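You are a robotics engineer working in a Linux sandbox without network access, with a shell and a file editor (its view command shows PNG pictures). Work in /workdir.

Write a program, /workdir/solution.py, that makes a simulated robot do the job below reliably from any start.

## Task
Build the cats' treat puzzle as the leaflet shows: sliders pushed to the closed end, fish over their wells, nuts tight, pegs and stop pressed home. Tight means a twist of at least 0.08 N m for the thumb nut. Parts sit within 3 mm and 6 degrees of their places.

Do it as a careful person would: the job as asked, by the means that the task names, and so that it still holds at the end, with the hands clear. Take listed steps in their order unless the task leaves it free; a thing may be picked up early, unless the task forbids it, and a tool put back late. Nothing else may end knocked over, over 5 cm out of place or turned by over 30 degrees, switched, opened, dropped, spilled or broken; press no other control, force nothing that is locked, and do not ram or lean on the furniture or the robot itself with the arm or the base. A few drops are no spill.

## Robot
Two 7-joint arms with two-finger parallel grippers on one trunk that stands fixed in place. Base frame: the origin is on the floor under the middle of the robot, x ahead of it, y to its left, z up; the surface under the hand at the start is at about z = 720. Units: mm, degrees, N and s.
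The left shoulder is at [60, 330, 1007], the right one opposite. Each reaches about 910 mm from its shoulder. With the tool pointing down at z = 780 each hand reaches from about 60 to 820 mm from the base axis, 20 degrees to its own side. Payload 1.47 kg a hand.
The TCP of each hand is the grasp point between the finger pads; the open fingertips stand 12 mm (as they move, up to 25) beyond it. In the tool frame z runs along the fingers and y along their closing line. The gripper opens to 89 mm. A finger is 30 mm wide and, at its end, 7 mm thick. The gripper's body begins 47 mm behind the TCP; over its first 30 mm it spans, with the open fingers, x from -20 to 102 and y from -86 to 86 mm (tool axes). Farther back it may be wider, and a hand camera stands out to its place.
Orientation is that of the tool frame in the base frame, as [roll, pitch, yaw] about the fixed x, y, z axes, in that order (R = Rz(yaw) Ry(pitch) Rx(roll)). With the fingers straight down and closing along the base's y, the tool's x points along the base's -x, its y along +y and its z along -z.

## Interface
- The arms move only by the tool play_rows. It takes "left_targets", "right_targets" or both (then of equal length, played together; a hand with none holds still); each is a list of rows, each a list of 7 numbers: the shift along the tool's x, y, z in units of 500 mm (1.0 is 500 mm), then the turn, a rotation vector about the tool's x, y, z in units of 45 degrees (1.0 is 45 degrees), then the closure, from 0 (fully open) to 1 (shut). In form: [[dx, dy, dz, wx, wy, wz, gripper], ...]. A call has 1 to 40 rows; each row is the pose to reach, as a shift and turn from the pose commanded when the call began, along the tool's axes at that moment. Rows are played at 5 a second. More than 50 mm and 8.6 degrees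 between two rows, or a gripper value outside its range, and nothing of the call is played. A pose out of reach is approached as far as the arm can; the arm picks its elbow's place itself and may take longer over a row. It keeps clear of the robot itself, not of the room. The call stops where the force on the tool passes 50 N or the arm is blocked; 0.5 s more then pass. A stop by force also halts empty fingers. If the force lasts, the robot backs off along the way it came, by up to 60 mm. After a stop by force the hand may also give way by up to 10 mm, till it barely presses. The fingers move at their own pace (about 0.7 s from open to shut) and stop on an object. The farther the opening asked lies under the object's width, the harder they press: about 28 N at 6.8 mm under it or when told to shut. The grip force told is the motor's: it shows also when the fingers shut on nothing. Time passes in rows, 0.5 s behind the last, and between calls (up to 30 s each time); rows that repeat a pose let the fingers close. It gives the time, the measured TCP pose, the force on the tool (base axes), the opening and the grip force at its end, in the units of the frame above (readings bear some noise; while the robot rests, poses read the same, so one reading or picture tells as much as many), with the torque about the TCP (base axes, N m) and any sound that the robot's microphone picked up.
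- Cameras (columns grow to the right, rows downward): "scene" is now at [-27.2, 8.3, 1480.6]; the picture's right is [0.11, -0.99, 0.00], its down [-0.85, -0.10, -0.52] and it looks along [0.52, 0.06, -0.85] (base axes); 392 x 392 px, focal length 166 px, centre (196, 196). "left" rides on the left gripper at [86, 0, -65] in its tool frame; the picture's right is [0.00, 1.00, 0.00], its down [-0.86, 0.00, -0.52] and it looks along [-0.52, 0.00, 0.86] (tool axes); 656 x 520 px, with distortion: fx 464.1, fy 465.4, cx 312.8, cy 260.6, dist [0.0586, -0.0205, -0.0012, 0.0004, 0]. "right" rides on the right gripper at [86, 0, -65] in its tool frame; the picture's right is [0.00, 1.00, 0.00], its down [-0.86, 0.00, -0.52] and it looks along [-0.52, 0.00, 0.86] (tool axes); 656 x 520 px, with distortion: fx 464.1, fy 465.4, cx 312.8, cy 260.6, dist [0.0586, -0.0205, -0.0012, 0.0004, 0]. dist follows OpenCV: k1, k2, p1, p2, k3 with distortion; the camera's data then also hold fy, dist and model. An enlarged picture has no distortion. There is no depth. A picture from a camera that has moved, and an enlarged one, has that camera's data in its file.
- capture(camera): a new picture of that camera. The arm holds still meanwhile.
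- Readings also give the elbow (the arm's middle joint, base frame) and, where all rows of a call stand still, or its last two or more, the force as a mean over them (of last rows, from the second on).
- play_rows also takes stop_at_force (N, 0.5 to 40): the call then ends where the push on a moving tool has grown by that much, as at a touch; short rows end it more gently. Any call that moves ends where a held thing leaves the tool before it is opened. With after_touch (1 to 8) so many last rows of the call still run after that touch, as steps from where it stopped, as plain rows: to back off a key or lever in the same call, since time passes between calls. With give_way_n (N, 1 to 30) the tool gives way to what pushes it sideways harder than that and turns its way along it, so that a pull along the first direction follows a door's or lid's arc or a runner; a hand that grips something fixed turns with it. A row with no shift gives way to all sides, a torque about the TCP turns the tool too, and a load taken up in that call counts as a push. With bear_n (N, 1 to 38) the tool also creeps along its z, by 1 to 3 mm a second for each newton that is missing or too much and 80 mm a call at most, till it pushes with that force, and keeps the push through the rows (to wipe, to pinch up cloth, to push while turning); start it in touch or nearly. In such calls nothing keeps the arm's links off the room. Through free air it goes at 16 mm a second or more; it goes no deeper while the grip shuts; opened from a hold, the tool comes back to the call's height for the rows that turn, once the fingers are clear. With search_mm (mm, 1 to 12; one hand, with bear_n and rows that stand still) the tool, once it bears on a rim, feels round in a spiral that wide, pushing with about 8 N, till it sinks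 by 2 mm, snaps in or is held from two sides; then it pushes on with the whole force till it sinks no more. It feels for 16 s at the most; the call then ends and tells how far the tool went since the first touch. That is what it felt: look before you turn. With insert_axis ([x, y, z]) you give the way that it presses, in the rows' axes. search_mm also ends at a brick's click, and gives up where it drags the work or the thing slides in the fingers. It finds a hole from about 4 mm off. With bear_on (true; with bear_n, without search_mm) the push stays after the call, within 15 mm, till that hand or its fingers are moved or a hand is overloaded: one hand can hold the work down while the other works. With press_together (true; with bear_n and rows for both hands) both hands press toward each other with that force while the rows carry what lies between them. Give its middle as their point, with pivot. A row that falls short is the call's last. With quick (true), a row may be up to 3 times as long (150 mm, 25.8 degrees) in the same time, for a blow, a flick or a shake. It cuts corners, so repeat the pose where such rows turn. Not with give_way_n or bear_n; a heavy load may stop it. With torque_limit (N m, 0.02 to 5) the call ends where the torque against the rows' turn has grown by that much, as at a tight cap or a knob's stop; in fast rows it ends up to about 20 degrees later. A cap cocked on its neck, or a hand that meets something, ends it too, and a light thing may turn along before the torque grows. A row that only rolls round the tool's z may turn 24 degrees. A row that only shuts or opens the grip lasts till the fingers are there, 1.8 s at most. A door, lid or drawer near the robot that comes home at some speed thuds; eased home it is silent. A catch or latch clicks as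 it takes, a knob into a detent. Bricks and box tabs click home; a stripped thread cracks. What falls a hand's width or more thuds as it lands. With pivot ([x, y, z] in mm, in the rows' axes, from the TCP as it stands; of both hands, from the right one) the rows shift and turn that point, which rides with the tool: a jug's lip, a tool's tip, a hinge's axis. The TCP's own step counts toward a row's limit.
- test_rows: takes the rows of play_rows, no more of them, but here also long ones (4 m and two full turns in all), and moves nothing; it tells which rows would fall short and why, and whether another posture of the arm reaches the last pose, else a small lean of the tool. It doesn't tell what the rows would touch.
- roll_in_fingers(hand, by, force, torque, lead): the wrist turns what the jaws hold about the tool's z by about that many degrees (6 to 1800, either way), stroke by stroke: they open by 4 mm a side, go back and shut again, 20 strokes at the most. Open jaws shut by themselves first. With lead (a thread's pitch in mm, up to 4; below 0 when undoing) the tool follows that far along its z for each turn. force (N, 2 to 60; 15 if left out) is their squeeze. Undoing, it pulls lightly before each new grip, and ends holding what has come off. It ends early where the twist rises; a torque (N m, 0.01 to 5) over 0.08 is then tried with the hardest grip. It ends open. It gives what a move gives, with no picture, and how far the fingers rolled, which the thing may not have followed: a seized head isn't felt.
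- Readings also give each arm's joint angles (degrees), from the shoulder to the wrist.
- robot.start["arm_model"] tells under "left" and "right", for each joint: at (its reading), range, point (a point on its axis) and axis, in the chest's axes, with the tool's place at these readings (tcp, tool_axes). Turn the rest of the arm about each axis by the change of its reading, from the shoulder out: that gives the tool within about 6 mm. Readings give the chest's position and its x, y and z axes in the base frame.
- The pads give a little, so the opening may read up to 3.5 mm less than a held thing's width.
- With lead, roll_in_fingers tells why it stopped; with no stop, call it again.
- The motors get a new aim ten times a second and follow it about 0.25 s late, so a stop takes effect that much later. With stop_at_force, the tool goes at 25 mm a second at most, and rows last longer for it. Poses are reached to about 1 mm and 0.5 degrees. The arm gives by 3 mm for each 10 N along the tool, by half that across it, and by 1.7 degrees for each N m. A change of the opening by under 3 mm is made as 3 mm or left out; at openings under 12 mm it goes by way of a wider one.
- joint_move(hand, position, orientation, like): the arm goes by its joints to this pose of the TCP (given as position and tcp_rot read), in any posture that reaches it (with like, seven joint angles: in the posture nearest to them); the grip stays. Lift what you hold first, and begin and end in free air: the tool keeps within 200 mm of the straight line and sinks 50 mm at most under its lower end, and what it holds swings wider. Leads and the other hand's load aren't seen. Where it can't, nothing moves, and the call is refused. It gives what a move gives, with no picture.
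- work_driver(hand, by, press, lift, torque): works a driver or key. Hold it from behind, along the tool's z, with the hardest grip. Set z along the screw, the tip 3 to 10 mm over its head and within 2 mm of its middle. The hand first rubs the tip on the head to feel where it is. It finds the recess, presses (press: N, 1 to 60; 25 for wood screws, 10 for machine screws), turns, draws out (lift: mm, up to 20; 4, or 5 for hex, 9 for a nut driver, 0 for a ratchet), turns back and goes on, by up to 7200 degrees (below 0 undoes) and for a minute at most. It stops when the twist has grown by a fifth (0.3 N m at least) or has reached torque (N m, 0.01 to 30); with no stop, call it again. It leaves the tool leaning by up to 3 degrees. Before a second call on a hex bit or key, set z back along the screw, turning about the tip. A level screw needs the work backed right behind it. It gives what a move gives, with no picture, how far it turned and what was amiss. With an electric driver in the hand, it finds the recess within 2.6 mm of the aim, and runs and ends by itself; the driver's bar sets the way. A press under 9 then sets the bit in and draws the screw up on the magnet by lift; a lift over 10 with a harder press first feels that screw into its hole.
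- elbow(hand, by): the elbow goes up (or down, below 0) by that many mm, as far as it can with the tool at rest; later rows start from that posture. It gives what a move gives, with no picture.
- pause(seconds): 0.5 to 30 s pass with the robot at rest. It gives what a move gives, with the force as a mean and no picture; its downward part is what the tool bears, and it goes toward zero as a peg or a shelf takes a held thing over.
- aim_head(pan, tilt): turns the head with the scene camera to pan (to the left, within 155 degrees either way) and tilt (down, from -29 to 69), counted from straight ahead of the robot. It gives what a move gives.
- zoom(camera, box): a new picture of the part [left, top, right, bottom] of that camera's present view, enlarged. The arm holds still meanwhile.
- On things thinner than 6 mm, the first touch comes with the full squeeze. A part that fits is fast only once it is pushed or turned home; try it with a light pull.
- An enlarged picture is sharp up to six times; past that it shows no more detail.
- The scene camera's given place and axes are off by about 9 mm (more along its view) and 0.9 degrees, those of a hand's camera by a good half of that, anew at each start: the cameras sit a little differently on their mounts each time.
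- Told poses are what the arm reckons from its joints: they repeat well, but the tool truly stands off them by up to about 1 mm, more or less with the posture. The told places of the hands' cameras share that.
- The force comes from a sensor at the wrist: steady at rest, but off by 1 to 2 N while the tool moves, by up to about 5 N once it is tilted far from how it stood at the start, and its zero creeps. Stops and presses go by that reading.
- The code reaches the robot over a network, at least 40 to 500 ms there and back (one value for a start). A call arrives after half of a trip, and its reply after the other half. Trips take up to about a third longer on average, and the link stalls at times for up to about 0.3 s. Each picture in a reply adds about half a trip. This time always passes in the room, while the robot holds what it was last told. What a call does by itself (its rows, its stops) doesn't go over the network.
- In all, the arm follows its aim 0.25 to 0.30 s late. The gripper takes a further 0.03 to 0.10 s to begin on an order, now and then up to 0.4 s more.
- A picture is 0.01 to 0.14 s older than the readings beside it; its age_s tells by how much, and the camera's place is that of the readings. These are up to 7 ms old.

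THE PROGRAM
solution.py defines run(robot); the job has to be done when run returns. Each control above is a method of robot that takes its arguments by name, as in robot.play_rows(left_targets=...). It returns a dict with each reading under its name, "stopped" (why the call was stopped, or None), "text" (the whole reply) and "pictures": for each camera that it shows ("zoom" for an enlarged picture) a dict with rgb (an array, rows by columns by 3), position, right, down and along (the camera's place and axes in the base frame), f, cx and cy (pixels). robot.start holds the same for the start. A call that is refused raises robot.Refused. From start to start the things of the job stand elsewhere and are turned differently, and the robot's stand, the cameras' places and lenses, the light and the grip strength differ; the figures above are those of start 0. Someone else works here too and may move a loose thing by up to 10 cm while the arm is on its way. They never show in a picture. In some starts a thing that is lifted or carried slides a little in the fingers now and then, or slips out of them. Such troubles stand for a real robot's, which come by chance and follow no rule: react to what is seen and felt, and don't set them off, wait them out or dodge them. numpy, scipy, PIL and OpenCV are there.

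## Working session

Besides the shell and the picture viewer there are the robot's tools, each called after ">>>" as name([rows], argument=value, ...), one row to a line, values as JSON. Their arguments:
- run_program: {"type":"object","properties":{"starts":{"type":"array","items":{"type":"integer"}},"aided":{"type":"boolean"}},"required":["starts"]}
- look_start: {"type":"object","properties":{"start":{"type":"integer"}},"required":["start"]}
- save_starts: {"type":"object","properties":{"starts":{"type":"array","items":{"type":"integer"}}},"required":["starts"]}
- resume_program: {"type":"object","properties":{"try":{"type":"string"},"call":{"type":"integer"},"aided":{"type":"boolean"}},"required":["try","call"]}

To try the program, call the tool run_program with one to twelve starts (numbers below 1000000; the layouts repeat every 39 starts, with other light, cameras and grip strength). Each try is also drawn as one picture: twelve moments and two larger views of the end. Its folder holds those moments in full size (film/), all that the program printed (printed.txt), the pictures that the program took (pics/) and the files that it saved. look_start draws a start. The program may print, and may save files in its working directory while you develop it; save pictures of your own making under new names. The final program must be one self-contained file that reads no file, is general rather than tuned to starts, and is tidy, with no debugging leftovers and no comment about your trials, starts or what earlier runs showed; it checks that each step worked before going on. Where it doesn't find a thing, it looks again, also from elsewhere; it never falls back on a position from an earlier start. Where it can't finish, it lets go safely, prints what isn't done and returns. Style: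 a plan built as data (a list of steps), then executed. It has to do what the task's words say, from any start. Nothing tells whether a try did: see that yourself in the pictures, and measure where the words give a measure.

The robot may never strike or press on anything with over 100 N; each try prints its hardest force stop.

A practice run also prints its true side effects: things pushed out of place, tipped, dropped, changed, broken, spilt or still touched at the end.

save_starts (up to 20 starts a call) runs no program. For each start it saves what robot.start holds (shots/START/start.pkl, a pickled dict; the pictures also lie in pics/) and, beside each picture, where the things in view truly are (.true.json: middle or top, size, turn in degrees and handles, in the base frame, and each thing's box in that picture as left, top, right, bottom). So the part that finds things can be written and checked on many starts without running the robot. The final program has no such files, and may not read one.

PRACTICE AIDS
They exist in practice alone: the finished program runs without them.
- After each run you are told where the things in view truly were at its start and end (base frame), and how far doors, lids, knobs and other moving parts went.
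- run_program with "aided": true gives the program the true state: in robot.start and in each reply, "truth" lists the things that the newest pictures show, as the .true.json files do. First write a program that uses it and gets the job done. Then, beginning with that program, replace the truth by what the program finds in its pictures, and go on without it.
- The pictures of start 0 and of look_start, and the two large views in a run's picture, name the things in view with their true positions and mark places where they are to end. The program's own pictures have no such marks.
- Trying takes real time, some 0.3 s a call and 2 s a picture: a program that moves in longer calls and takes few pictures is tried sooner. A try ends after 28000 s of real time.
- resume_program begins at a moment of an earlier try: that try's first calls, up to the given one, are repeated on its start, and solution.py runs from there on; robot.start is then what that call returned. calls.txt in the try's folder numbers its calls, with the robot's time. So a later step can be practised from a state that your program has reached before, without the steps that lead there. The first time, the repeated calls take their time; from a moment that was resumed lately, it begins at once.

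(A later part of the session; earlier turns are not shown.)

```bash
cd /workdir; cat src/f_hand.py src/g_plan.py src/h_scene.py
```

```text
# ---------------------------------------------------------------- moving a hand

# How high the gripper travels over the table, how high over things, and how far a load may slide down.
CRUISE, HEADROOM, SAG = 58.0, 18.0, 10.0
# Per newton of downward push the arm gives this far upward and outward.
GIVE_UP, GIVE_OUT = 0.5, 0.15


class Hand:
    """One arm with its gripper and its camera. pose is where it is, aim where it was told to be."""

    def __init__(self, robot, side):
        self.robot, self.side = robot, side
        self.correction, self.gains = np.eye(4), None
        self.read(robot.start)
        self.aim, self.asked, self.free_force, self.heard = self.pose, self.opening, self.force, ""

    def read(self, reply):
        self.pose = shift(*reply[self.side + "_position"])
        self.pose[:3, :3] = Rotation.from_euler("xyz", reply[self.side + "_tcp_rot"], degrees=True).as_matrix()
        self.joints = np.array(reply[self.side + "_joint angles"])
        self.opening = reply[self.side + "_gripper_width"]
        self.force = np.array(reply[self.side + "_wrist_force"])

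    def call(self, control, **arguments):
        try:
            reply = getattr(self.robot, control)(**arguments)
        except self.robot.Refused as refusal:
            raise Refused(f"{control} was refused: {refusal}") from None
        self.read(reply)
        self.heard += str(reply.get("heard", ""))
        return reply

    def look(self):
        picture = self.robot.capture(camera=self.side)["pictures"][self.side]
        return View(picture, self.correction, self.gains)

    def settle(self):
        """In free air the hand stands near its aim, so each reading tells a little about that."""
        distance, angle = gap(self.aim, self.pose)
        share = 0.25 if distance < 2 and angle < 1 else 1.0
        self.aim = self.aim @ from_vector(share * to_vector(inverse(self.aim) @ self.pose))
        self.free_force = self.force

    def push(self):
        return self.force - self.free_force

    def rows(self, poses):
        """The rows that lead through poses; their turn may grow past half a circle."""
        closure = float(np.clip(1 - self.asked / FULL_OPENING, 0, 1))
        rows, turned_by = [], np.zeros(3)
        for pose in poses:
            offset, short_way = np.split(to_vector(inverse(self.aim) @ pose), 2)
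            long_way = short_way * (1 - 360 / max(np.linalg.norm(short_way), 1e-6))
            turned_by = min(short_way, long_way, key=lambda vector: np.linalg.norm(vector - turned_by))
            rows.append([*(offset / 500).tolist(), *(turned_by / 45).tolist(), closure])
        return {self.side + "_targets": rows}

    def divide(self, corners, step):
        """The way through some poses, in steps that rows can take."""
        poses = [self.aim]
        for corner in corners:
            start, vector = poses[-1], to_vector(inverse(poses[-1]) @ corner)
            count = 1 + int(max(np.linalg.norm(vector[:3]) / step, np.linalg.norm(vector[3:]) / 7.5))
            poses += [start @ from_vector(vector * (i + 1) / count) for i in range(count)]
        return poses[1:]

    def move(self, *corners, step=42.0, slack=12.0):
        """Go through some poses in free air."""
        poses = self.divide(corners, step)
        while poses:
            stopped = self.call("play_rows", **self.rows(poses[:40]))["stopped"]
            self.aim = poses[:40][-1]
            if stopped or gap(self.pose, self.aim)[0] > slack:
                self.aim = self.pose
                raise Trouble(f"the {self.side} hand did not arrive: {stopped or 'it fell short'}")
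            self.settle()
            poses = self.divide(poses[40:], step + 5)

    def feel(self, goal, force, step=2.0):
        """Go straight and slowly toward a pose; tells whether the push grew by force on the way."""
        line = goal[:3, 3] - self.aim[:3, 3]
        poses = self.divide([goal], max(step, np.linalg.norm(line) / 39))
        stopped = self.call("play_rows", **self.rows(poses), stop_at_force=force)["stopped"]
        lacking = (goal[:3, 3] - self.pose[:3, 3]) @ line / (line @ line + 1e-9) if stopped else 0.0
        self.aim = shift(*-lacking * line) @ goal
        return bool(stopped)

    def rise(self, height):
        """Go straight up from where the hand is; if it stood under load, that takes a second go."""
        goal = raised(self.aim, height + self.pose[2, 3] - self.aim[2, 3])
        self.move(goal, step=20.0, slack=40.0)
        if goal[2, 3] - self.pose[2, 3] > 5:
            self.move(goal, step=20.0, slack=40.0)

    def grip(self, opening):
        self.asked = opening
        self.call("play_rows", **self.rows([self.aim]))

    def search_hole(self, radius):
        """Bear down and feel round in a spiral, then ease off."""
        self.call("play_rows", **self.rows([self.aim] * 3), bear_n=9, search_mm=radius,
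                  insert_axis=(-UP @ self.aim[:3, :3]).tolist())
        self.aim = raised(self.pose, -GIVE_UP * max(0.0, self.push()[2]))
        self.ease_off(self.pose)

    def ease_off(self, pose):
        """Take the load off the hand, which stays at its height over a pose."""
        level = raised(pose, self.pose[2, 3] - pose[2, 3])
        self.call("play_rows", **self.rows(self.divide([level], 6.0)))
        self.aim = level

    def press(self, force):
        """Push straight down till something snaps or the push is force; each step makes up for the arm's give."""
        start = self.aim
        outward = turn("z", heading(start[:3, 3] - shoulder(self.side)))[:2, 0]
        for _ in range(16):
            push = self.push()
            if push[2] > force or "snap" in self.heard:
                break
            gain = np.clip(force + 2 - push[2], 3, 6)
            sideways = 0.15 * push[:2] - (push[2] > 1.5) * GIVE_OUT * gain * outward
            upright = raised(start, self.pose[2, 3] - start[2, 3])
            aim = shift(*sideways, -GIVE_UP * gain) @ self.aim @ inverse(self.pose) @ upright
            stopped = self.call("play_rows", **self.rows([aim]))["stopped"]
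            self.aim = self.pose if stopped else aim
            if stopped:
                break
        self.ease_off(start)

    def roll(self, torque):
        """Screw on what is between the fingers; tells whether the twist rose to torque."""
        reply = self.call("roll_in_fingers", hand=self.side, by=1800, force=15, torque=torque, lead=1.0)
        self.aim = self.pose
        return "torque asked" in (reply["stopped"] or "")

    def way(self, goal, joints, relief, load):
        """Poses along the joints' straight way to a goal, lifted and drawn in to clear the relief."""
        shares = np.linspace(0, 1, 3 + int(abs(joints - self.joints).max() / 5))
        postures = self.joints + shares[:, None] * (joints - self.joints)
        tools = [self.aim] + [links(self.side, q)[2] for q in postures[1:-1]] + [goal]
        gripper = gripper_points(round(self.opening), round(self.asked))
        own = np.vstack([gripper, load, load + SAG * -UP @ self.aim[:3, :3]])
        least = np.array([TABLE + CRUISE - placed(tool, gripper)[:, 2].min() for tool in tools])
        bodies = [np.vstack([placed(tool, own), arm_points(self.side, q)]) for tool, q in zip(tools, postures)]
        spots = np.array([tool[:3, 3] for tool in tools])
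        inward = (shoulder(self.side) - spots) * [1, 1, 0]
        inward *= np.sin(np.pi * shares)[:, None] / np.linalg.norm(inward, axis=1, keepdims=True)
        apart = np.linalg.norm(spots[:, None, :2] - spots[:, :2], axis=2)
        options = []
        for pull in (0, 100, 200):
            needs = np.array([HEADROOM - relief.clearances(body + pull * towards) for body, towards in zip(bodies, inward)])
            for margin, penalty in ((-1, 0), (-2, 40), (-3, 100)):
                lifts = np.maximum(needs[:, margin], least) - 0.5 * np.maximum(0, apart - 30)
                lifts = np.maximum(0, lifts.max(axis=1))
                options.append((lifts.max() + penalty + pull / 2, pull * inward + lifts[:, None] * UP))
            if options[0][0] < 90:
                break
        offsets = min(options, key=lambda option: option[0])[1]
        return [shift(*offset) @ tool for offset, tool in zip(offsets, tools)]

    def swing(self, goal, joints):
        """Go by the joints, in stages that keep the tool near the straight line."""
        count = 2 + int(abs(joints - self.joints).max() / 70)
        stages, spots = np.linspace(self.joints, joints, count), np.linspace(self.aim[:3, 3], goal[:3, 3], count)
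        poses = [links(self.side, stage)[2] for stage in stages[:-1]] + [goal]
        for stage, spot, pose in list(zip(stages, spots, poses))[1:]:
            orientation = Rotation.from_matrix(pose[:3, :3]).as_euler("xyz", degrees=True)
            try:
                stopped = self.call("joint_move", hand=self.side, position=spot.tolist(),
                                    orientation=orientation.tolist(), like=stage.tolist())["stopped"]
            except Refused:
                continue
            self.aim = shift(*spot - pose[:3, 3]) @ pose
            self.settle()
            if stopped:
                raise Trouble(f"the {self.side} hand did not arrive: {stopped}")
        if gap(self.pose, goal)[0] > 12 or gap(self.pose, goal)[1] > 10:
            raise OutOfReach(f"the {self.side} hand found no way to its goal")

    def travel(self, goal, relief, load=np.zeros((0, 3))):
        """Go to a pose over the things on the table, and arrive in an easy posture."""
        joints, _ = posture(self.side, goal)
        if joints is None:
            raise OutOfReach(f"the {self.side} hand cannot reach its goal")
        way = self.way(goal, joints, relief, load)
        if gap(self.aim, way[0])[0] > 5:
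            self.move(way[0], step=25.0)
        reply = self.robot.test_rows(**self.rows(way[::-1 - len(way) // 38][::-1]))
        astray = reply.get(self.side + " hand would fall short")
        if not astray:
            self.move(*thinned(way))
            elbow = gap(links(self.side, self.joints)[0], links(self.side, joints)[0])[0]
            astray = elbow > 70 + way[-1][2, 3] - goal[2, 3] or abs(self.joints[6] - joints[6]) > 20
            way = way[-1:]
        if astray:
            height = max(pose[2, 3] for pose in way)
            if height < TABLE + 200:
                height += 30
            if height > self.pose[2, 3] + 5:
                self.rise(height - self.pose[2, 3])
            self.swing(raised(goal, height - goal[2, 3]), joints)
        if gap(self.aim, goal)[0] > 3:
            self.move(goal, step=25.0)


def thinned(poses):
    """Leave out the poses that a row can pass over."""
    kept = [poses[0]]
    for pose, following in zip(poses[1:], poses[2:]):
        distance, angle = gap(kept[-1], following)
        if distance > 40 or angle > 7.2:
            kept.append(pose)
    return kept[1:] + [poses[-1]]


# ---------------------------------------------------------------- choosing grasps

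# hold: the tool in the part's frame; goal: the part's pose at the end of the move;
# target: "table", "rack" or "board".
Move = namedtuple("Move", "cost side grasp hold goal target")
NO_MOVE = Move(np.inf, None, None, None, None, None)
ROOM_TO_TAKE, ROOM_TO_LEAVE = 14.0, 10.0
EXTRA_MOVE, GOOD_ENOUGH = 5.0, 5.0


def cheapest(moves):
    return min(moves, key=lambda move: move.cost, default=NO_MOVE)


class Planner:
    """Finds the hand and the grasp that take a part to its place, if need be in stages."""

    def __init__(self, kind, relief, places, racks, side):
        self.kind, self.relief, self.places, self.side = kind, relief, places, side
        self.racks = racks if not is_upright(kind.rest) else []
        self.judged = {}

    def judge(self, side, tool, width, room):
        key = side, width, room, (np.round(tool, 3) + 0.0).tobytes()
        if key not in self.judged:
            self.judged[key] = self.relief.judge(side, tool, (width, width + room))
        return self.judged[key]

    def move(self, pose, goals, target):
        """The best single move of a part from a pose to the first goal, and on through the others."""
        best = NO_MOVE
        symmetry = self.kind.symmetry if is_upright(goals[0]) else ONE_WAY
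        for grasp in sorted(self.kind.grasps, key=lambda grasp: grasp.cost):
            if target == "board" and not grasp.final:
                continue
            in_line = twisted(self.kind, pose, grasp.askew)
            for side, spin in itertools.product(SIDES, grasp.spins):
                hold = turn("z", spin) @ grasp.pose
                cost = grasp.cost + (side != self.side)
                if cost >= best.cost or (pose @ hold)[2, 2] > -0.3:
                    continue
                taking, awkward = self.judge(side, in_line @ hold, grasp.width, ROOM_TO_TAKE)
                cost += awkward
                for angle in symmetry if cost < best.cost else ():
                    ends = [self.judge(side, goal @ turn("z", angle) @ hold, grasp.width, ROOM_TO_LEAVE)
                            for goal in goals]
                    total = cost + max(awkward for _, awkward in ends)
                    if total < best.cost:
                        total += abs(ends[0][0] - taking).max() / 120
                        best = cheapest([best, Move(total, side, grasp, hold, goals[0] @ turn("z", angle), target)])
        return best

    def without_table(self, pose):
        """The first move of the best way to the board, straight or by the rack."""
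        best = self.move(pose, self.places, "board")
        for hole in self.racks if best.cost > EXTRA_MOVE and not is_upright(pose) else ():
            onward = self.move(hole, self.places, "board").cost + EXTRA_MOVE
            if onward < best.cost:
                first = self.move(pose, [hole], "rack")
                best = cheapest([best, first._replace(cost=first.cost + onward)])
        return best

    def by_table(self, pose, spots, limit):
        """The first move of the best way by a free spot of the table, if it costs under limit."""
        best = NO_MOVE._replace(cost=limit)
        for spot in spots:
            for yaw in self.kind.yaws[::2]:
                stop = shift(*spot) @ turn("z", yaw) @ self.kind.rest
                first = self.move(pose, [stop], "table")
                if first.cost + EXTRA_MOVE < best.cost:
                    total = first.cost + EXTRA_MOVE + self.without_table(stop).cost
                    best = cheapest([best, first._replace(cost=total)])
            if best.side and best.cost < EXTRA_MOVE + 2 * GOOD_ENOUGH:
                break
        return best if best.side else NO_MOVE


# ---------------------------------------------------------------- what is where

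class Part:
    """A part; quality tells how well it was seen, doubted that it has had its closer look."""

    def __init__(self, kind, pose, quality=1.0):
        self.kind, self.pose, self.quality, self.doubted = kind, pose, quality, False

    def centre(self):
        return centre_of(self.kind, self.pose)

    def on_board(self):
        return placed(self.pose, np.vstack(self.kind.pieces))[:, 2].min() > TABLE + FLOOR - 2


class Scene:
    """The things on the table, as last seen; built holds the parts in the board, in its frame, by step."""

    def __init__(self):
        self.board = self.leaflet = self.bare = None
        self.loose = []
        self.built = {}

    def parts(self, kind):
        return [part for part in self.loose if part.kind.name == kind.name]

    def missing(self, kind):
        return kind.count - sum(part.kind.name == kind.name for part in [*self.loose, *self.built.values()])

    def built_pieces(self, without=None):
        return [placed(part.pose, piece) for part in self.built.values() if part is not without
                for piece in part.kind.pieces]

    def relief(self, without=None):
        bodies = [placed(part.pose, piece) for part in self.loose if part is not without for piece in part.kind.pieces]
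        if self.board is not None:
            studs = [ring(4, STUD_TOP, *stud) for stud in STUDS]
            bodies += [placed(self.board, piece) for piece in [BOARD, *studs, *self.built_pieces(without)]]
        if self.leaflet is not None:
            bodies += [placed(self.leaflet, piece) for piece in LEAFLET_STEPS]
        return Relief(bodies)

    def covered(self, view):
        """The pixels in which the fingers or the parts that are built in hide the board."""
        return widened(view.fingers | view.silhouette(self.built_pieces(), self.board), 4)

    def update(self, view, kinds, on_board=False):
        """Note the loose parts that a picture shows, and forget those that it shows to be gone."""
        board, built = view.silhouette([BOARD], self.board), view.silhouette(self.built_pieces(), self.board)
        ignored = board | built | view.silhouette([LEAFLET], self.leaflet)
        for kind in kinds:
            for part in self.parts(kind):
                others = [placed(other.pose, piece) for other in self.loose if other is not part
                          and other.kind.colour != kind.colour for piece in other.kind.pieces]
                hidden = view.fingers | view.silhouette(others, np.eye(4)) | (built if part.on_board() else ignored)
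                shown, coloured = overlap(view, kind.pieces, part.pose, view.mask(kind.colour), hidden)
                if shown > 0.7 and coloured < 0.3 and np.linalg.norm(view.pose[:3, 3] - part.centre()) < 480:
                    self.loose.remove(part)
            sightings = [seen for seen in find_parts(view, kind, TABLE, ignored) if on_the_table(view, kind, seen.pose)]
            if on_board:
                sightings += [seen for seen in find_parts(view, kind, TABLE + BOARD_TOP, built)
                              if seen.quality > 0.5 and self.over_board(centre_of(kind, seen.pose))]
            for pose, quality in sightings:
                distance = np.linalg.norm(view.pose[:3, 3] - centre_of(kind, pose))
                self.note(Part(kind, pose, quality * np.clip(380 / distance, 0.8, 1.15)))

    def over_board(self, point):
        return bool(np.all(abs(placed(inverse(self.board), point)[:2]) < BOARD_HALF))

    def note(self, seen):
        """Keep the better of two sightings of one part; a pin in the rack is known without any."""
        same = [part for part in self.parts(seen.kind) if np.linalg.norm((part.centre() - seen.centre())[:2]) < 15]
        if all(part.quality < seen.quality and is_upright(part.pose) == is_upright(seen.pose) for part in same):
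            self.loose = [part for part in self.loose if part not in same] + [seen]

    def rack(self):
        return max(self.parts(KINDS["rack"]), key=lambda part: part.quality, default=None)

    def rack_places(self):
        """The poses of a pin in the rack's two middle holes."""
        rack = self.rack()
        return [rack.pose @ shift(x, y, RACK_TOP - STEM) for x, y in RACK_HOLES if x == 0] if rack else []

    def free_spots(self, relief, near):
        """Spots of bare table with room around them, the nearest first."""
        bare = cv2.erode(self.bare.view(np.uint8), np.ones((25, 25))).view(bool)
        spots = GRID[::8, ::8][bare[::8, ::8]] + TABLE * UP
        chosen = []
        for spot in sorted(spots, key=lambda spot: np.linalg.norm(spot[:2] - near[:2])):
            room = np.vstack([ring(radius, 1.0, count=12) for radius in (0, 22, 40)]) + spot
            if all(np.linalg.norm(spot - other) > 70 for other in chosen) and relief.clearances(room)[-1] > 0:
                chosen.append(spot)
                if len(chosen) == 8:
                    break
        return chosen
```

```bash
cd /workdir; sed -n 1,290p src/i_job.py
```

```text
# ---------------------------------------------------------------- the job

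CAMERA_SPOT, CAMERA_AXIS = np.array([86.0, 0.0, -65.0]), np.array([-0.518, 0.0, 0.855])
# How to look: from which side (0 is from the shoulder), with which lean, from how far.
BOARD_LOOKS = [(140, 10, 360), (60, 20, 330), (-30, 35, 380)]
TABLE_LOOK = (0, 28, 430)
CLOSER_LOOKS = [(0, 28, 290), (70, 20, 330), (-50, 20, 330)]
# Where each hand looks for parts, with y toward its own side.
SURVEY_SPOTS = [(690, 380), (400, 400)]
FURTHER_SPOTS = [(380, 130), (560, 250), (800, 150), (850, 450), (550, 520), (300, 300), (650, 0)]
OVER_THE_PART, OVER_THE_PLACE = 55.0, 22.0
WELL_SEEN, MOVES_PER_PART, NUT_TORQUE = 0.6, 8, 0.15
# A part is in once it stands less than slack above its place. Where it meets a rim, it is tried
# at each of the probes (shifts in its own frame); with none, it feels round in a spiral.
Fit = namedtuple("Fit", "slack force probes")
PIN_FIT = Fit(3.0, 7.0, ring(2.0, 0, count=6))
FITS = {"slider": Fit(3.0, 4.0, [(0, y, 0) for y in (0.8, -0.8, 1.6, -1.6)]), "stop": PIN_FIT, "peg": PIN_FIT,
        "fish": Fit(2.5, 4.0, ring(1.0, 0, count=6)), "nut": Fit(7.8, 4.0, ring(1.0, 0, count=6))}
ROUND_FIT = Fit(2.5, 5.0, [])
GRIPPED_PRESS, TOP_PRESS = 30.0, 42.0


class Job:
    """The robot at the table, with the skills that the plan's steps call for."""

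    def __init__(self, robot):
        self.robot, self.scene = robot, Scene()
        self.hands = {side: Hand(robot, side) for side in SIDES}
        self.hand = self.hands["right"]
        self.held = self.hold = self.width = None

    # ------------------------------------------------------------ looking

    def use(self, side):
        """Work with this hand; the other one waits at its side."""
        if self.hand is not self.hands[side]:
            self.park(next(hand for hand in self.hands.values() if hand.side != side))
            self.hand = self.hands[side]
            self.hand.heard = ""
        return self.hand

    def park(self, hand):
        sign = SIDES[hand.side]
        hand.travel(shift(280, 560 * sign, 1010) @ pointing(45 * sign, 10), self.scene.relief())

    def look_at(self, target, around, lean, distance):
        """A picture of a spot, from as near to the wanted viewpoint as the arm gets."""
        hand, relief = self.hand, self.scene.relief()
        outward = heading(target - shoulder(hand.side))
        for share, change in itertools.product((1, 0.5, 0), (0, -10, 10, -20, 20)):
            tool = pointing(outward - share * around * SIDES[hand.side], lean + change)
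            tool[:3, 3] = target - tool[:3, :3] @ (CAMERA_SPOT + distance * CAMERA_AXIS)
            if relief.judge(hand.side, tool, (FULL_OPENING,))[1] < 5:
                if not self.held:
                    hand.asked = FULL_OPENING
                hand.travel(tool, relief, self.load())
                return hand.look()
        raise OutOfReach(f"the {hand.side} hand cannot look at {target.round()}")

    def look_at_spot(self, x, y):
        return self.look_at(np.array([x, y * SIDES[self.hand.side], TABLE]), *TABLE_LOOK)

    def spot_board(self):
        """Find the board roughly with the head's camera."""
        found = search_board(View(self.robot.start["pictures"]["scene"]))
        for pan, tilt in [(0, 55), (15, 45), (-15, 65)]:
            if found.quality > 0.55:
                break
            for hand in self.hands.values():
                self.park(hand)
            self.robot.aim_head(pan=pan, tilt=tilt)
            found = search_board(View(self.robot.capture(camera="scene")["pictures"]["scene"]))
        if found.quality < 0.45:
            raise Trouble("the board was not found")
        self.scene.board = found.pose

    def calibrate_camera(self):
        """Calibrate the working hand's camera on the board; gives the pictures taken."""
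        hand, scene = self.hand, self.scene
        for offset in (0, -25, 25):
            views, tools = [], []
            for around, lean, distance in BOARD_LOOKS:
                views.append(self.look_at(placed(scene.board, BOARD_TOP * UP), around + offset, lean, distance))
                tools.append(hand.pose)
            scene.board = search_board(views[-1]).pose
            correction, board = calibrate(views, tools, scene.board)
            if board.quality > 0.85:
                hand.correction, scene.board = correction, board.pose
                for view in views:
                    view.pose = view.told @ correction
                return views
        raise Trouble(f"the {hand.side} camera could not be calibrated")

    def survey(self):
        """Find the board, the leaflet and the parts."""
        scene, views = self.scene, []
        self.spot_board()
        for side, hand in self.hands.items():
            hand.gains = View(self.robot.start["pictures"][side]).gains
            self.use(side)
            views += self.calibrate_camera()
            views += [self.look_at_spot(*spot) for spot in SURVEY_SPOTS]
        leaflet = search_leaflet(views)
        for spot in [(720, 100), (650, -100)]:
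            if leaflet.quality < 0.5:
                views.append(self.look_at_spot(*spot))
                leaflet = search_leaflet(views)
        scene.leaflet = leaflet.pose
        scene.bare = from_above(views, [view.mask("grey") for view in views], TABLE) > 0
        for view in views:
            scene.update(view, KINDS.values())
        self.search(lambda: any(scene.missing(kind) > 0 for kind in KINDS.values()), KINDS.values())

    def search(self, lacking, kinds):
        """Look over the table from further viewpoints for as long as something is lacking."""
        for side in sorted(SIDES, key=lambda side: side != self.hand.side):
            for spot in FURTHER_SPOTS + SURVEY_SPOTS:
                if not lacking():
                    return
                self.use(side)
                try:
                    self.scene.update(self.look_at_spot(*spot), kinds)
                except OutOfReach:
                    continue

    def find_board_again(self):
        """The board is not where it was."""
        scene = self.scene
        for look in [TABLE_LOOK, (40, 20, 430), (-40, 20, 430)]:
            view = self.look_at(placed(scene.board, BOARD_TOP * UP), *look)
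            rough = search_board(view).pose
            rough = min([rough, rough @ turn("z", 180.0)], key=lambda pose: gap(pose, scene.board)[1])
            hidden = widened(view.fingers | view.silhouette(scene.built_pieces(), rough), 6)
            found = fit_edges(view, BOARD_EDGES, rough, hidden, rough[:3, 3], (30, 30, 5), (20, 12, 6, 3, 2))
            if found.quality > 0.6:
                scene.board = found.pose
                return
        raise Trouble("the board was lost")

    def follow_board(self, view, about):
        """Refine the board's pose near a point; tells whether it is still about where it was."""
        hidden = self.scene.covered(view)
        if self.held:
            hidden |= widened(view.silhouette(self.held.kind.pieces, self.held_pose()), 8)
        found = fit_edges(view, BOARD_EDGES, self.scene.board, hidden, about, (3, 3, 0.3), (20, 10, 5, 3, 2))
        if found.quality > 0.4:
            self.scene.board = found.pose
        return found.quality > 0.4

    def look_closer(self, kind, spot, enough):
        """Look down on a spot from several sides, till enough() says so."""
        for look in CLOSER_LOOKS:
            try:
                view = self.look_at(spot, *look)
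            except OutOfReach:
                continue
            self.scene.update(view, [kind], on_board=self.scene.missing(kind) > 0)
            if enough():
                return

    # ------------------------------------------------------------ taking and carrying

    def held_pose(self):
        return self.hand.pose @ inverse(self.hold)

    def load(self):
        return placed(inverse(self.hold), np.vstack(self.held.kind.pieces)) if self.held else np.zeros((0, 3))

    def choose(self, kind, places):
        """The easiest part of a kind, and its next move toward the board."""
        scene = self.scene
        self.search(lambda: not scene.parts(kind), [kind])
        goals = [scene.board @ place for place in places]
        in_the_way = [part for part in scene.parts(kind) if part.on_board()]
        options = []
        for part in sorted(in_the_way or scene.parts(kind), key=lambda part: (
                not is_upright(part.pose), part.quality < WELL_SEEN, gap(part.pose, goals[0])[0])):
            planner = Planner(kind, scene.relief(part), goals, scene.rack_places(), self.hand.side)
            options.append((planner.without_table(part.pose), part, planner))
            if options[-1][0].cost < GOOD_ENOUGH:
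                break
        if not options:
            raise Trouble(f"no {kind.name} was found")
        move, chosen, _ = min(options, key=lambda option: option[0].cost)
        for _, part, planner in options:
            if move.cost > EXTRA_MOVE + 2 * GOOD_ENOUGH:
                handy = np.array([480, (part.pose[1, 3] + goals[0][1, 3]) / 2])
                staged = planner.by_table(part.pose, scene.free_spots(planner.relief, handy), move.cost)
                move, chosen = (staged, part) if staged.side else (move, chosen)
        if not move.side:
            raise Trouble(f"no {kind.name} is in reach")
        return chosen, move

    def find_anew(self, part):
        """Forget a part and look for it around the place where it was."""
        kind, scene, spot = part.kind, self.scene, part.centre()
        scene.loose = [other for other in scene.loose if other is not part]
        self.look_closer(kind, spot, lambda: any(
            np.linalg.norm(other.centre() - spot) < 20 and other.quality > WELL_SEEN for other in scene.parts(kind))
            or scene.missing(kind) <= 0 and all(other.quality > WELL_SEEN for other in scene.parts(kind)))
        for other in scene.parts(kind):
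            other.doubted |= np.linalg.norm(other.centre() - spot) < 20

    def take(self, part, move):
        """Look at a part and its neighbours from close by, and grip it."""
        hand, kind, scene = self.use(move.side), part.kind, self.scene
        if part.quality < WELL_SEEN and not part.doubted:
            self.find_anew(part)
            raise Moved(f"the {kind.name} needed a closer look")
        hand.asked = move.grasp.width + ROOM_TO_TAKE
        hand.travel(raised(twisted(kind, part.pose, move.grasp.askew) @ move.hold, OVER_THE_PART), scene.relief())
        view = hand.look()
        pose, quality = fit_part(view, kind, part.pose, view.mask(kind.colour), view.fingers, (14, 8, 4, 2))
        distance, angle = gap(pose, part.pose)
        if quality < (0.25 if part.doubted else 0.4) or distance > 6 or angle > 8:
            self.find_anew(part)
            raise Moved(f"the {kind.name} is not where it was")
        part.pose, part.quality, tool = pose, np.inf, twisted(kind, pose, move.grasp.askew) @ move.hold
        scene.update(view, KINDS.values())
        part.quality = 1.0
        if not scene.relief(part).clearances(placed(tool, gripper_points(move.grasp.width, hand.asked)))[0] > -1:
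            raise Moved(f"something has come to lie by the {kind.name}")
        part.quality = 0.0
        self.close_on(kind, tool, move.grasp.width)
        scene.loose = [other for other in scene.loose if other is not part]
        off = to_vector(inverse(tool) @ hand.pose)
        self.held, self.hold = part, move.hold @ from_vector(off * [1, 0, 1, 0, 1, 0])

    def close_on(self, kind, tool, width):
        """Go down around a part by feel and grip it."""
        hand, self.width = self.hand, width
        if hand.pose[2, 3] > tool[2, 3] + 28:
            hand.move(raised(tool, 25))
        if hand.feel(tool, force=8, step=5) and hand.pose[2, 3] > tool[2, 3] + 2:
            raise Trouble(f"the fingers met something on their way to the {kind.name}")
        hand.grip(width - 10)
        if not -5 < hand.opening - width < 4:
            raise Trouble(f"the {kind.name} was not gripped")

    def follow_held(self, view):
        """Measure how the part sits in the fingers; it may have slid or turned between the pads."""
        kind, tool, lay = self.held.kind, self.hand.pose, self.held.pose
        hidden, pinched = widened(view.fingers, 2), shift(z=fingertip(self.width) - 8)
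        grip = lay @ self.hold @ pinched

        def fit_from(start, sigmas):
            def pose_at(x):
                x = x + start
                return tool @ pinched @ shift(*x[:3]) @ turn("y", x[3]) @ inverse(grip) @ slid(lay, (0, 0, x[4]), grip[:3, 3])
            spin = 3.0 if kind.symmetry is not ROUND else 0.3
            return fit_any_edges(view, kind.pieces, pose_at, (*sigmas, spin), hidden)

        best = fit_from(np.zeros(5), (0.6, 0.4, 0.6, 0.6))
        if best.quality < 0.5:
            starts = itertools.product((0, -4, 4, -8, 8), (0,), (0, 4, -4, 8, 12), (0, -12, 12), (0,))
            slid_to = max((fit_from(np.array(start), (3, 0.4, 3, 6)) for start in starts), key=lambda seen: seen.quality)
            best = slid_to if slid_to.quality > best.quality + 0.12 else best
        if best.quality < 0.35:
            raise Trouble(f"the {kind.name} is not seen in the fingers")
        self.hold = inverse(best.pose) @ tool

    def rim_height(self, goal):
        """How far over a pose the held part is clear of everything."""
        underside = np.vstack([piece * [share, share, 1] for piece in self.held.kind.pieces for share in (0, 0.5, 1)])
        return -self.scene.relief().clearances(placed(goal, underside))[1]

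    def hover(self, goal):
        """Carry the part to over a pose; gives a picture taken there."""
        tool = raised(goal @ self.hold, self.rim_height(goal) + OVER_THE_PLACE)
        self.hand.travel(tool, self.scene.relief(), self.load())
        if self.hand.opening < self.width - 6:
            raise Trouble(f"the {self.held.kind.name} was dropped")
        view = self.hand.look()
        self.follow_held(view)
        return view

    def above(self, goal):
        """How far the held part is above a pose."""
        return self.held_pose()[2, 3] - goal[2, 3]

    def lower(self, goal, force):
        """Lower the part by feel toward a pose."""
        hand, tool = self.hand, goal @ self.hold
        hand.move(raised(tool, self.rim_height(goal) + 5))
        hand.feel(raised(tool, -10), force)

    def insert(self, goal):
        """Lower the part into its place, feeling for the hole on a rim; tells whether it went in."""
        hand, fit = self.hand, FITS.get(self.held.kind.name, ROUND_FIT)
        self.lower(goal, fit.force)
```

```bash
cd /workdir; sed -n 291,540p src/i_job.py; cat dev/hooks.py
```

```text
        for probe in fit.probes:
            if self.above(goal) > fit.slack:
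                tool, height = goal @ shift(*probe) @ self.hold, self.above(goal) + 4
                hand.move(raised(hand.aim, 4), raised(tool, height))
                hand.feel(raised(tool, -10), fit.force)
        if self.above(goal) > fit.slack and not len(fit.probes):
            hand.search_hole(4)
            hand.feel(raised(hand.aim, -6 - max(0, self.above(goal))), fit.force)
        return self.above(goal) <= fit.slack

    def let_go(self, height=OVER_THE_PART):
        self.hand.grip(self.width + ROOM_TO_LEAVE)
        self.held = None
        self.hand.settle()
        self.hand.rise(height)

    def set_aside(self, goal):
        """Put the part on the table or into the rack, to take it anew."""
        kind, rack = self.held.kind, self.scene.rack()
        view = self.hover(goal)
        if is_upright(goal) and not is_upright(kind.rest):
            hidden = widened(view.fingers | view.silhouette(kind.pieces, self.held_pose()), 6)
            found = fit_edges(view, RACK_EDGES, rack.pose, hidden, goal[:3, 3], (4, 4, 1.5), (20, 10, 5, 3, 2))
            if found.quality < 0.35:
                rack.quality = 0.0
                raise Trouble("the rack is not where it was")
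            goal, rack.pose = found.pose @ inverse(rack.pose) @ goal, found.pose
            if not self.insert(goal):
                raise Trouble(f"the {kind.name} does not go into the rack")
        else:
            self.lower(goal, 3)
        self.scene.loose.append(Part(kind, goal))
        self.let_go()

    def fetch(self, step):
        """Take a part with a grasp that suits its place; gives its turn about the place's axis."""
        for _ in range(MOVES_PER_PART):
            part, move = self.choose(step.kind, step.places)
            spin = inverse(self.scene.board @ step.places[0]) @ move.goal
            try:
                self.take(part, move)
            except Moved:
                continue
            if move.target == "board":
                return spin
            self.set_aside(move.goal)
        raise Trouble(f"no grasp of the {step.kind.name} suits its place")

    # ------------------------------------------------------------ working in the board

    def bring(self, step):
        """Fetch a part and set it into the board; the fingers stay on it."""
        scene, place = self.scene, step.places[0] @ self.fetch(step)
        for _ in range(3):
            if not self.follow_board(self.hover(scene.board @ place), placed(scene.board, place[:3, 3])):
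                self.find_board_again()
                continue
            self.hand.heard = ""
            if self.insert(scene.board @ place):
                self.held, scene.built[step.words] = None, Part(step.kind, place)
                return
        raise Trouble(f"the {step.kind.name} does not go in")

    def reach_over(self, step, turns=(0.0,)):
        """Bring open fingers straight over the step's part, fit to turn about it; gives their pose on it."""
        scene, part = self.scene, self.scene.built[step.words]
        poses = [scene.board @ part.pose @ turn("z", angle) for angle in turns]
        kind = part.kind._replace(grasps=part.kind.grasps[:1], symmetry=ONE_WAY)
        move = Planner(kind, scene.relief(part), [], [], self.hand.side).move(poses[0], poses, "board")
        if not move.side:
            raise OutOfReach(f"the {kind.name} cannot be reached from above")
        hand, self.hold, self.width = self.use(move.side), move.hold, move.grasp.width
        hand.asked = move.grasp.width + ROOM_TO_TAKE + 4
        hand.travel(raised(poses[0] @ move.hold, 45), scene.relief())
        self.inspect(step)
        return scene.board @ part.pose @ move.hold

    def seat(self, step):
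        """Have the step's part in the board and the fingers on it, be it for the first time or again."""
        if step.words in self.scene.built:
            self.close_on(step.kind, self.reach_over(step), self.width)
        else:
            self.bring(step)

    def sighting(self, part, view):
        """Where a picture shows a part of the board, from where it should be; None if it is not there."""
        scene, hidden = self.scene, widened(view.fingers, 2)
        self.follow_board(view, placed(scene.board, part.pose[:3, 3]))
        goal, sunk = scene.board @ part.pose, BOARD_TOP - part.pose[2, 3]
        pieces = [np.maximum(piece, (-np.inf, -np.inf, sunk)) for piece in part.kind.pieces
                  if piece[:, 2].max() > sunk + 1]
        seen = fit_any_edges(view, pieces, lambda x: goal @ shift(*x[:3]) @ turn("z", x[3]),
                             (1, 1, 2, 8 if part.kind.symmetry is ONE_WAY else 0.01), hidden)
        shown, coloured = overlap(view, pieces, seen.pose, view.mask(part.kind.colour), hidden)
        return inverse(goal) @ seen.pose if shown > 0.2 and coloured > 0.3 else None

    def inspect(self, step):
        """How far the step's part shows to be off its place; if it is gone, it is looked for."""
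        scene, part = self.scene, self.scene.built[step.words]
        offset = self.sighting(part, self.hand.look())
        if offset is None:
            back = self.hand.aim, self.hand.asked
            self.find_board_again()
            offset = self.sighting(part, self.look_at(placed(scene.board, part.pose[:3, 3]), *CLOSER_LOOKS[0]))
            if offset is None:
                del scene.built[step.words]
                self.find_anew(Part(part.kind, scene.board @ part.pose))
                raise Trouble(f"the {part.kind.name} is not in its place")
            self.hand.asked = back[1]
            self.hand.travel(back[0], scene.relief())
        return offset

    # ------------------------------------------------------------ the skills

    def set_in(self, step):
        """A fish on its stud, a cup in its recess or a lid on its cup."""
        if step.words not in self.scene.built:
            self.bring(step)
            self.let_go()
        self.inspect(step)

    def slide_in(self, step):
        """A slider into the bay, and along the channel till it meets the end or the slider before it."""
        self.seat(step)
        hand, scene, part = self.hand, self.scene, self.scene.built[step.words]
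        end = scene.board @ shift(*step.places[-1][:3, 3] - part.pose[:3, 3]) @ part.pose
        tool, along = raised(end @ self.hold, self.above(end) + 0.5), -scene.board[:3, 0]
        hand.feel(shift(*-8 * along) @ tool, force=8, step=5)
        hand.feel(shift(*5 * along) @ tool, force=4, step=1.5)
        short = (end[:3, 3] - self.held_pose()[:3, 3]) @ along
        part.pose = shift(short) @ inverse(scene.board) @ end
        self.let_go()
        self.inspect(step)
        if abs(short) > 2.5:
            raise Trouble(f"the slider stopped {short:.0f} mm short of its place")

    def screw_on(self, step):
        """A nut onto its stud, rolled on till the twist rises."""
        self.seat(step)
        tight = any(self.hand.roll(NUT_TORQUE) for _ in range(3))
        self.let_go()
        height = self.inspect(step)[2, 3]
        if not tight or height > 2.5:
            raise Trouble("the nut is not tight")

    def plug_in(self, step):
        """A pin into its hole, and pressed home from above till it snaps."""
        if step.words not in self.scene.built:
            self.bring(step)
            if self.hand.pose[2, 2] < -0.98:
                self.hand.press(GRIPPED_PRESS)
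            self.let_go()
        if "snap" not in self.hand.heard:
            self.press_home(step)
        self.scene.built[step.words].pose = raised(step.places[0], -PIN_PROUD)
        self.inspect(step)

    def press_home(self, step):
        """Two grips across each other set the loose pin upright; it is pressed in the grip, then on its top."""
        kind, part = step.kind, self.scene.built[step.words]
        tool = self.reach_over(step, turns=(0.0, 90.0))
        hand, wide = self.hand, self.hand.asked
        hand.heard = ""
        self.close_on(kind, tool, self.width)
        hand.grip(wide)
        hand.move(tool @ turn("z", -90.0))
        hand.grip(self.width - 10)
        hand.press(GRIPPED_PRESS)
        if "snap" not in hand.heard:
            top = TABLE + part.pose[2, 3] - PIN_PROUD + np.vstack(kind.pieces)[:, 2].max() + fingertip(0)
            self.let_go(top + PIN_PROUD + 6 - hand.pose[2, 3])
            hand.grip(0.0)
            hand.feel(raised(hand.aim, top - 6 - hand.aim[2, 3]), force=3)
            hand.press(TOP_PRESS)
            proud = hand.pose[2, 3] - top
            hand.rise(10)
            if "snap" not in hand.heard and proud > 1.5:
                raise Trouble(f"the {kind.name} does not go home")
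        self.let_go()

    def recover(self):
        """Free the hand after trouble; a part in it goes back where it came from."""
        hand, part = self.hand, self.held
        if part and hand.opening > self.width - 6:
            try:
                hand.rise(15)
                return self.set_aside(part.pose)
            except Trouble:
                hand.feel(raised(hand.aim, -150), force=3, step=5)
        if part:
            part.pose, self.held = self.held_pose(), None
        hand.grip(min(FULL_OPENING, hand.opening + ROOM_TO_LEAVE))
        hand.settle()
        hand.rise(40)
        if part:
            self.find_anew(part)


# ---------------------------------------------------------------- the plan

# places: the poses that the part takes in turn, in the board's frame.
Step = namedtuple("Step", "words skill kind places")
ATTEMPTS = 5


def make_plan(board):
    """The leaflet's steps; the pegs go in from the far side, so that none stands in the way."""
    slider, stop, fish, nut, peg, lid = (KINDS[name] for name in ("slider", "stop", "fish", "nut", "peg", "lid"))
    holes = sorted(PEG_HOLES, key=lambda hole: -np.linalg.norm(placed(board, (*hole, 0)) - shoulder("right")))
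    return [
        *[Step(f"slider {i + 1} at the closed end", Job.slide_in, slider,
               [shift(BAY_X, CHANNEL_Y, FLOOR), shift(CHANNEL_END + 25 + 50 * i, CHANNEL_Y, FLOOR)]) for i in range(3)],
        Step("stop pressed home", Job.plug_in, stop, [shift(*STOP_HOLE, FLOOR - STEM + PIN_PROUD)]),
        *[Step(f"fish {i + 1} over its well", Job.set_in, fish, [shift(*stud, BOARD_TOP)])
          for i, stud in enumerate(STUDS)],
        *[Step(f"nut {i + 1} tight", Job.screw_on, nut, [shift(*stud, BOARD_TOP + FISH_THICK + 1)])
          for i, stud in enumerate(STUDS)],
        *[Step(f"peg {i + 1} pressed home", Job.plug_in, peg, [shift(*hole, BOARD_TOP - STEM + PIN_PROUD)])
          for i, hole in enumerate(holes)],
        *[Step(f"{name} in its recess", Job.set_in, KINDS[name], [shift(*centre, FLOOR)])
          for name, centre in RECESSES.items()],
        *[Step(f"lid on the {name}", Job.set_in, lid, [shift(*centre, FLOOR + CUP_HEIGHTS[name] - LID_PLUG)])
          for name, centre in RECESSES.items()],
    ]


def attempt(job, words, action):
    """Do something, trying again after trouble; tells whether it worked."""
    for _ in range(ATTEMPTS):
        try:
            action()
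            return True
        except Trouble as trouble:
            print(f"{words}: {trouble}")
            with contextlib.suppress(Trouble):
                job.recover()
    return False


def run(robot):
    job = Job(robot)
    surveyed = attempt(job, "survey", job.survey)
    plan = make_plan(job.scene.board if surveyed else np.eye(4))
    while surveyed and plan and attempt(job, plan[0].words, functools.partial(plan[0].skill, job, plan[0])):
        plan.pop(0)
    attempt(job, "hands clear", functools.partial(job.park, job.hand))
    print("Not done: " + "; ".join(step.words for step in plan) if plan else "The puzzle is built.")




# ======================= development hooks
import time, pickle, sys, traceback, builtins
np.set_printoptions(suppress=True, linewidth=200, precision=1)
_LOG = open('log.txt', 'w'); _PICS = []; _T0 = time.time(); _ST = dict(t=0, n=0, pic=0)
def log(*a):
    builtins.print(*a, file=_LOG); _LOG.flush()
def print(*a):
    log('>>', *a)
    if not str(a[0]).startswith('  '): builtins.print(*a)
class _Proxy:
    def __init__(s, r): s._r = r; s.start = r.start; s.Refused = r.Refused
    def __getattr__(s, k):
        f = getattr(s._r, k)
        def g(**a):
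            _ST['n'] += 1
            try: r = f(**a)
            except s.Refused as e:
                log(f"   #{_ST['n']} {k} REFUSED {e}"); raise
            side = a.get('hand') or a.get('camera') or ('left' if 'left_targets' in a else 'right')
            opts = {o: np.round(v, 2).tolist() for o, v in a.items() if o not in ('left_targets', 'right_targets', 'hand', 'camera', 'position', 'orientation', 'like')}
            rows = a.get(side + '_targets', [])
            if 'time' in r and side + '_position' in r:
                _ST['t'] = r['time']
                extra = {x: r[x] for x in r if x not in s.start and x != 'truth' and 'allow a turn' not in x and 'mean force' not in x and 'stopped in' not in x}
                if 'truth' in r: _ST['truth'] = r['truth']
                log(f"   #{_ST['n']} t{r['time']:.0f} {k[:4]} {side[0]} n{len(rows)} {opts or ''} p{r[side+'_position']} f{r[side+'_wrist_force']} w{r[side+'_gripper_width']} q{np.round(r[side+'_joint angles']).astype(int).tolist()} {_pin(np.array(r[side+'_position']))} {r['stopped'] or ''} {extra or ''}")
            elif k == 'test_rows':
                if any('short' in x for x in r): log(f"   #{_ST['n']} test", r['text'][:300])
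            elif k == 'capture':
                _ST['last'] = r['pictures'][a['camera']]; _ST['truth'] = r.get('truth'); log(f"   #{_ST['n']} capture {side}")
            return r
        return g
def _wrap(cls, name, after):
    f = getattr(cls, name)
    def g(self, *a, **k):
        r = f(self, *a, **k); after(self, r, *a); return r
    setattr(cls, name, g)
def _looked(h, v):
    j = _ST['job']; v.n = _ST['n']
    pickle.dump(dict(pic=_ST['last'], cor=h.correction, gains=h.gains, tool=h.pose, opening=h.opening, side=h.side, held=j.held and j.held.kind.name, hold=j.hold, lay=j.held and j.held.pose, truth=_ST.get('truth'), width=j.width,
        board=j.scene.board, leaflet=j.scene.leaflet, built=[(p.kind.name, p.pose) for p in j.scene.built.values()], loose=[(p.kind.name, p.pose, p.quality) for p in j.scene.loose], caller=[f.name for f in traceback.extract_stack()[-6:-2]]), open(f"v{_ST['n']:04d}.pkl", 'wb'))
_wrap(Hand, 'look', _looked)
_wrap(Job, 'choose', lambda j, r, *a: log(' choose', r[0].kind.name, r[0].centre(), 'q%.2f' % r[0].quality, r[1].side, r[1].target, 'cost %.1f' % r[1].cost, 'lean %.0f' % angle_between(r[1].hold[:3, 2], -UP), 'goal', r[1].goal[:3, 3]))
_wrap(Job, 'survey', lambda j, r: log(' survey', j.scene.board[:3, 3], heading(j.scene.board[:, 0]), 'leaflet', j.scene.leaflet[:3, 3], [to_vector(h.correction) for h in j.hands.values()], {k.name: j.scene.missing(k) for k in KINDS.values() if j.scene.missing(k)}))
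_fa, _fe, _fp = fit_any_edges, fit_edges, fit_part
def fit_any_edges(view, pieces, pose_at, sigmas, hidden):
    r = _fa(view, pieces, pose_at, sigmas, hidden)
    _ST['any'] = r.quality
    if sigmas[0] < 1: _ST['firm'] = r.quality
    _ST['best'] = r.quality if sigmas[0] < 1 else max(_ST.get('best', 0), r.quality)
    return r
def fit_part(view, kind, pose, *a):
    r = _fp(view, kind, pose, *a)
    if sys._getframe(1).f_code.co_name == 'take': log('  seen q%.2f' % r.quality, centre_of(kind, r.pose) - centre_of(kind, pose), 'turn %.1f' % gap(r.pose, pose)[1])
    return r
_fh = Job.follow_held
def _follow_held(j, v):
    old = j.hold
    try: _fh(j, v)
    finally:
        c = centre_of(j.held.kind, j.held_pose()); t = [np.array(x['centre']) - c for x in (_ST.get('truth') or []) if 'centre' in x and np.linalg.norm(np.array(x['centre']) - c) < 20]
        log('  held q%.2f/%.2f' % (_ST['firm'], _ST['best']), to_vector(old @ inverse(j.hold)), 'true-est', *t)
Job.follow_held = _follow_held
def fit_edges(view, model, pose, hidden, about, *a):
    r = _fe(view, model, pose, hidden, about, *a)
    log('  edges', model.colour, 'q%.2f' % r.quality, placed(r.pose @ inverse(pose), about) - about, 'yaw %.2f' % wrap(heading(r.pose[:, 0]) - heading(pose[:, 0])))
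    return r
_attempt = attempt
def attempt(job, words, action):
    log(f"== {words} t={_ST['t']:.0f} real={time.time()-_T0:.0f}"); _ST['words'] = words
    return _attempt(job, words, action)
_wrap(Job, 'insert', lambda j, r, goal: log('  inserted', r, 'above %.1f' % j.above(goal), 'off', (j.held_pose() - goal)[:2, 3]))
_wrap(Job, 'sighting', lambda j, r, *a: log('  sighting', None if r is None else to_vector(r), 'q%.2f' % _ST['any'], 'shown %.2f col %.2f' % _ST['ov']))
_wrap(Hand, 'press', lambda h, r, f: log('  pressed', f, h.heard))
_ov = overlap
def overlap(*a):
    _ST['ov'] = r = _ov(*a); return r
_feel = Hand.feel
def _feel2(h, goal, *a, **k):
    before = (h.pose - h.aim)[:3, 3]; r = _feel(h, goal, *a, **k)
    log('  feel servo', before, '->', (h.pose - h.aim)[:3, 3]); return r
Hand.feel = _feel2
def _pin(p):
    j = _ST['job']
    if 'pressed' not in _ST.get('words', ''): return ''
    near = [t for t in _ST.get('truth') or [] if ('peg' in t['name'] or 'stop' in t['name']) and np.hypot(*(np.array(t['centre']) - p)[:2]) < 32 and t['centre'][2] > 738]
    return ' '.join(f"T{t['centre']}/{t.get('tilt')}" for t in near)
_init = Job.__init__
def _job_init(self, robot):
    _ST['job'] = self; _init(self, robot)
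Job.__init__ = _job_init
_make_plan, _run = make_plan, run
def make_plan(board):
    return [s for s in _make_plan(board) if ONLY(s.words, board)]
def run(robot):
    try: _run(_Proxy(robot))
    except Exception:
        log(traceback.format_exc()); builtins.print(traceback.format_exc()[-700:])
    builtins.print(f"sim {_ST['t']:.0f} real {time.time()-_T0:.0f}")
```

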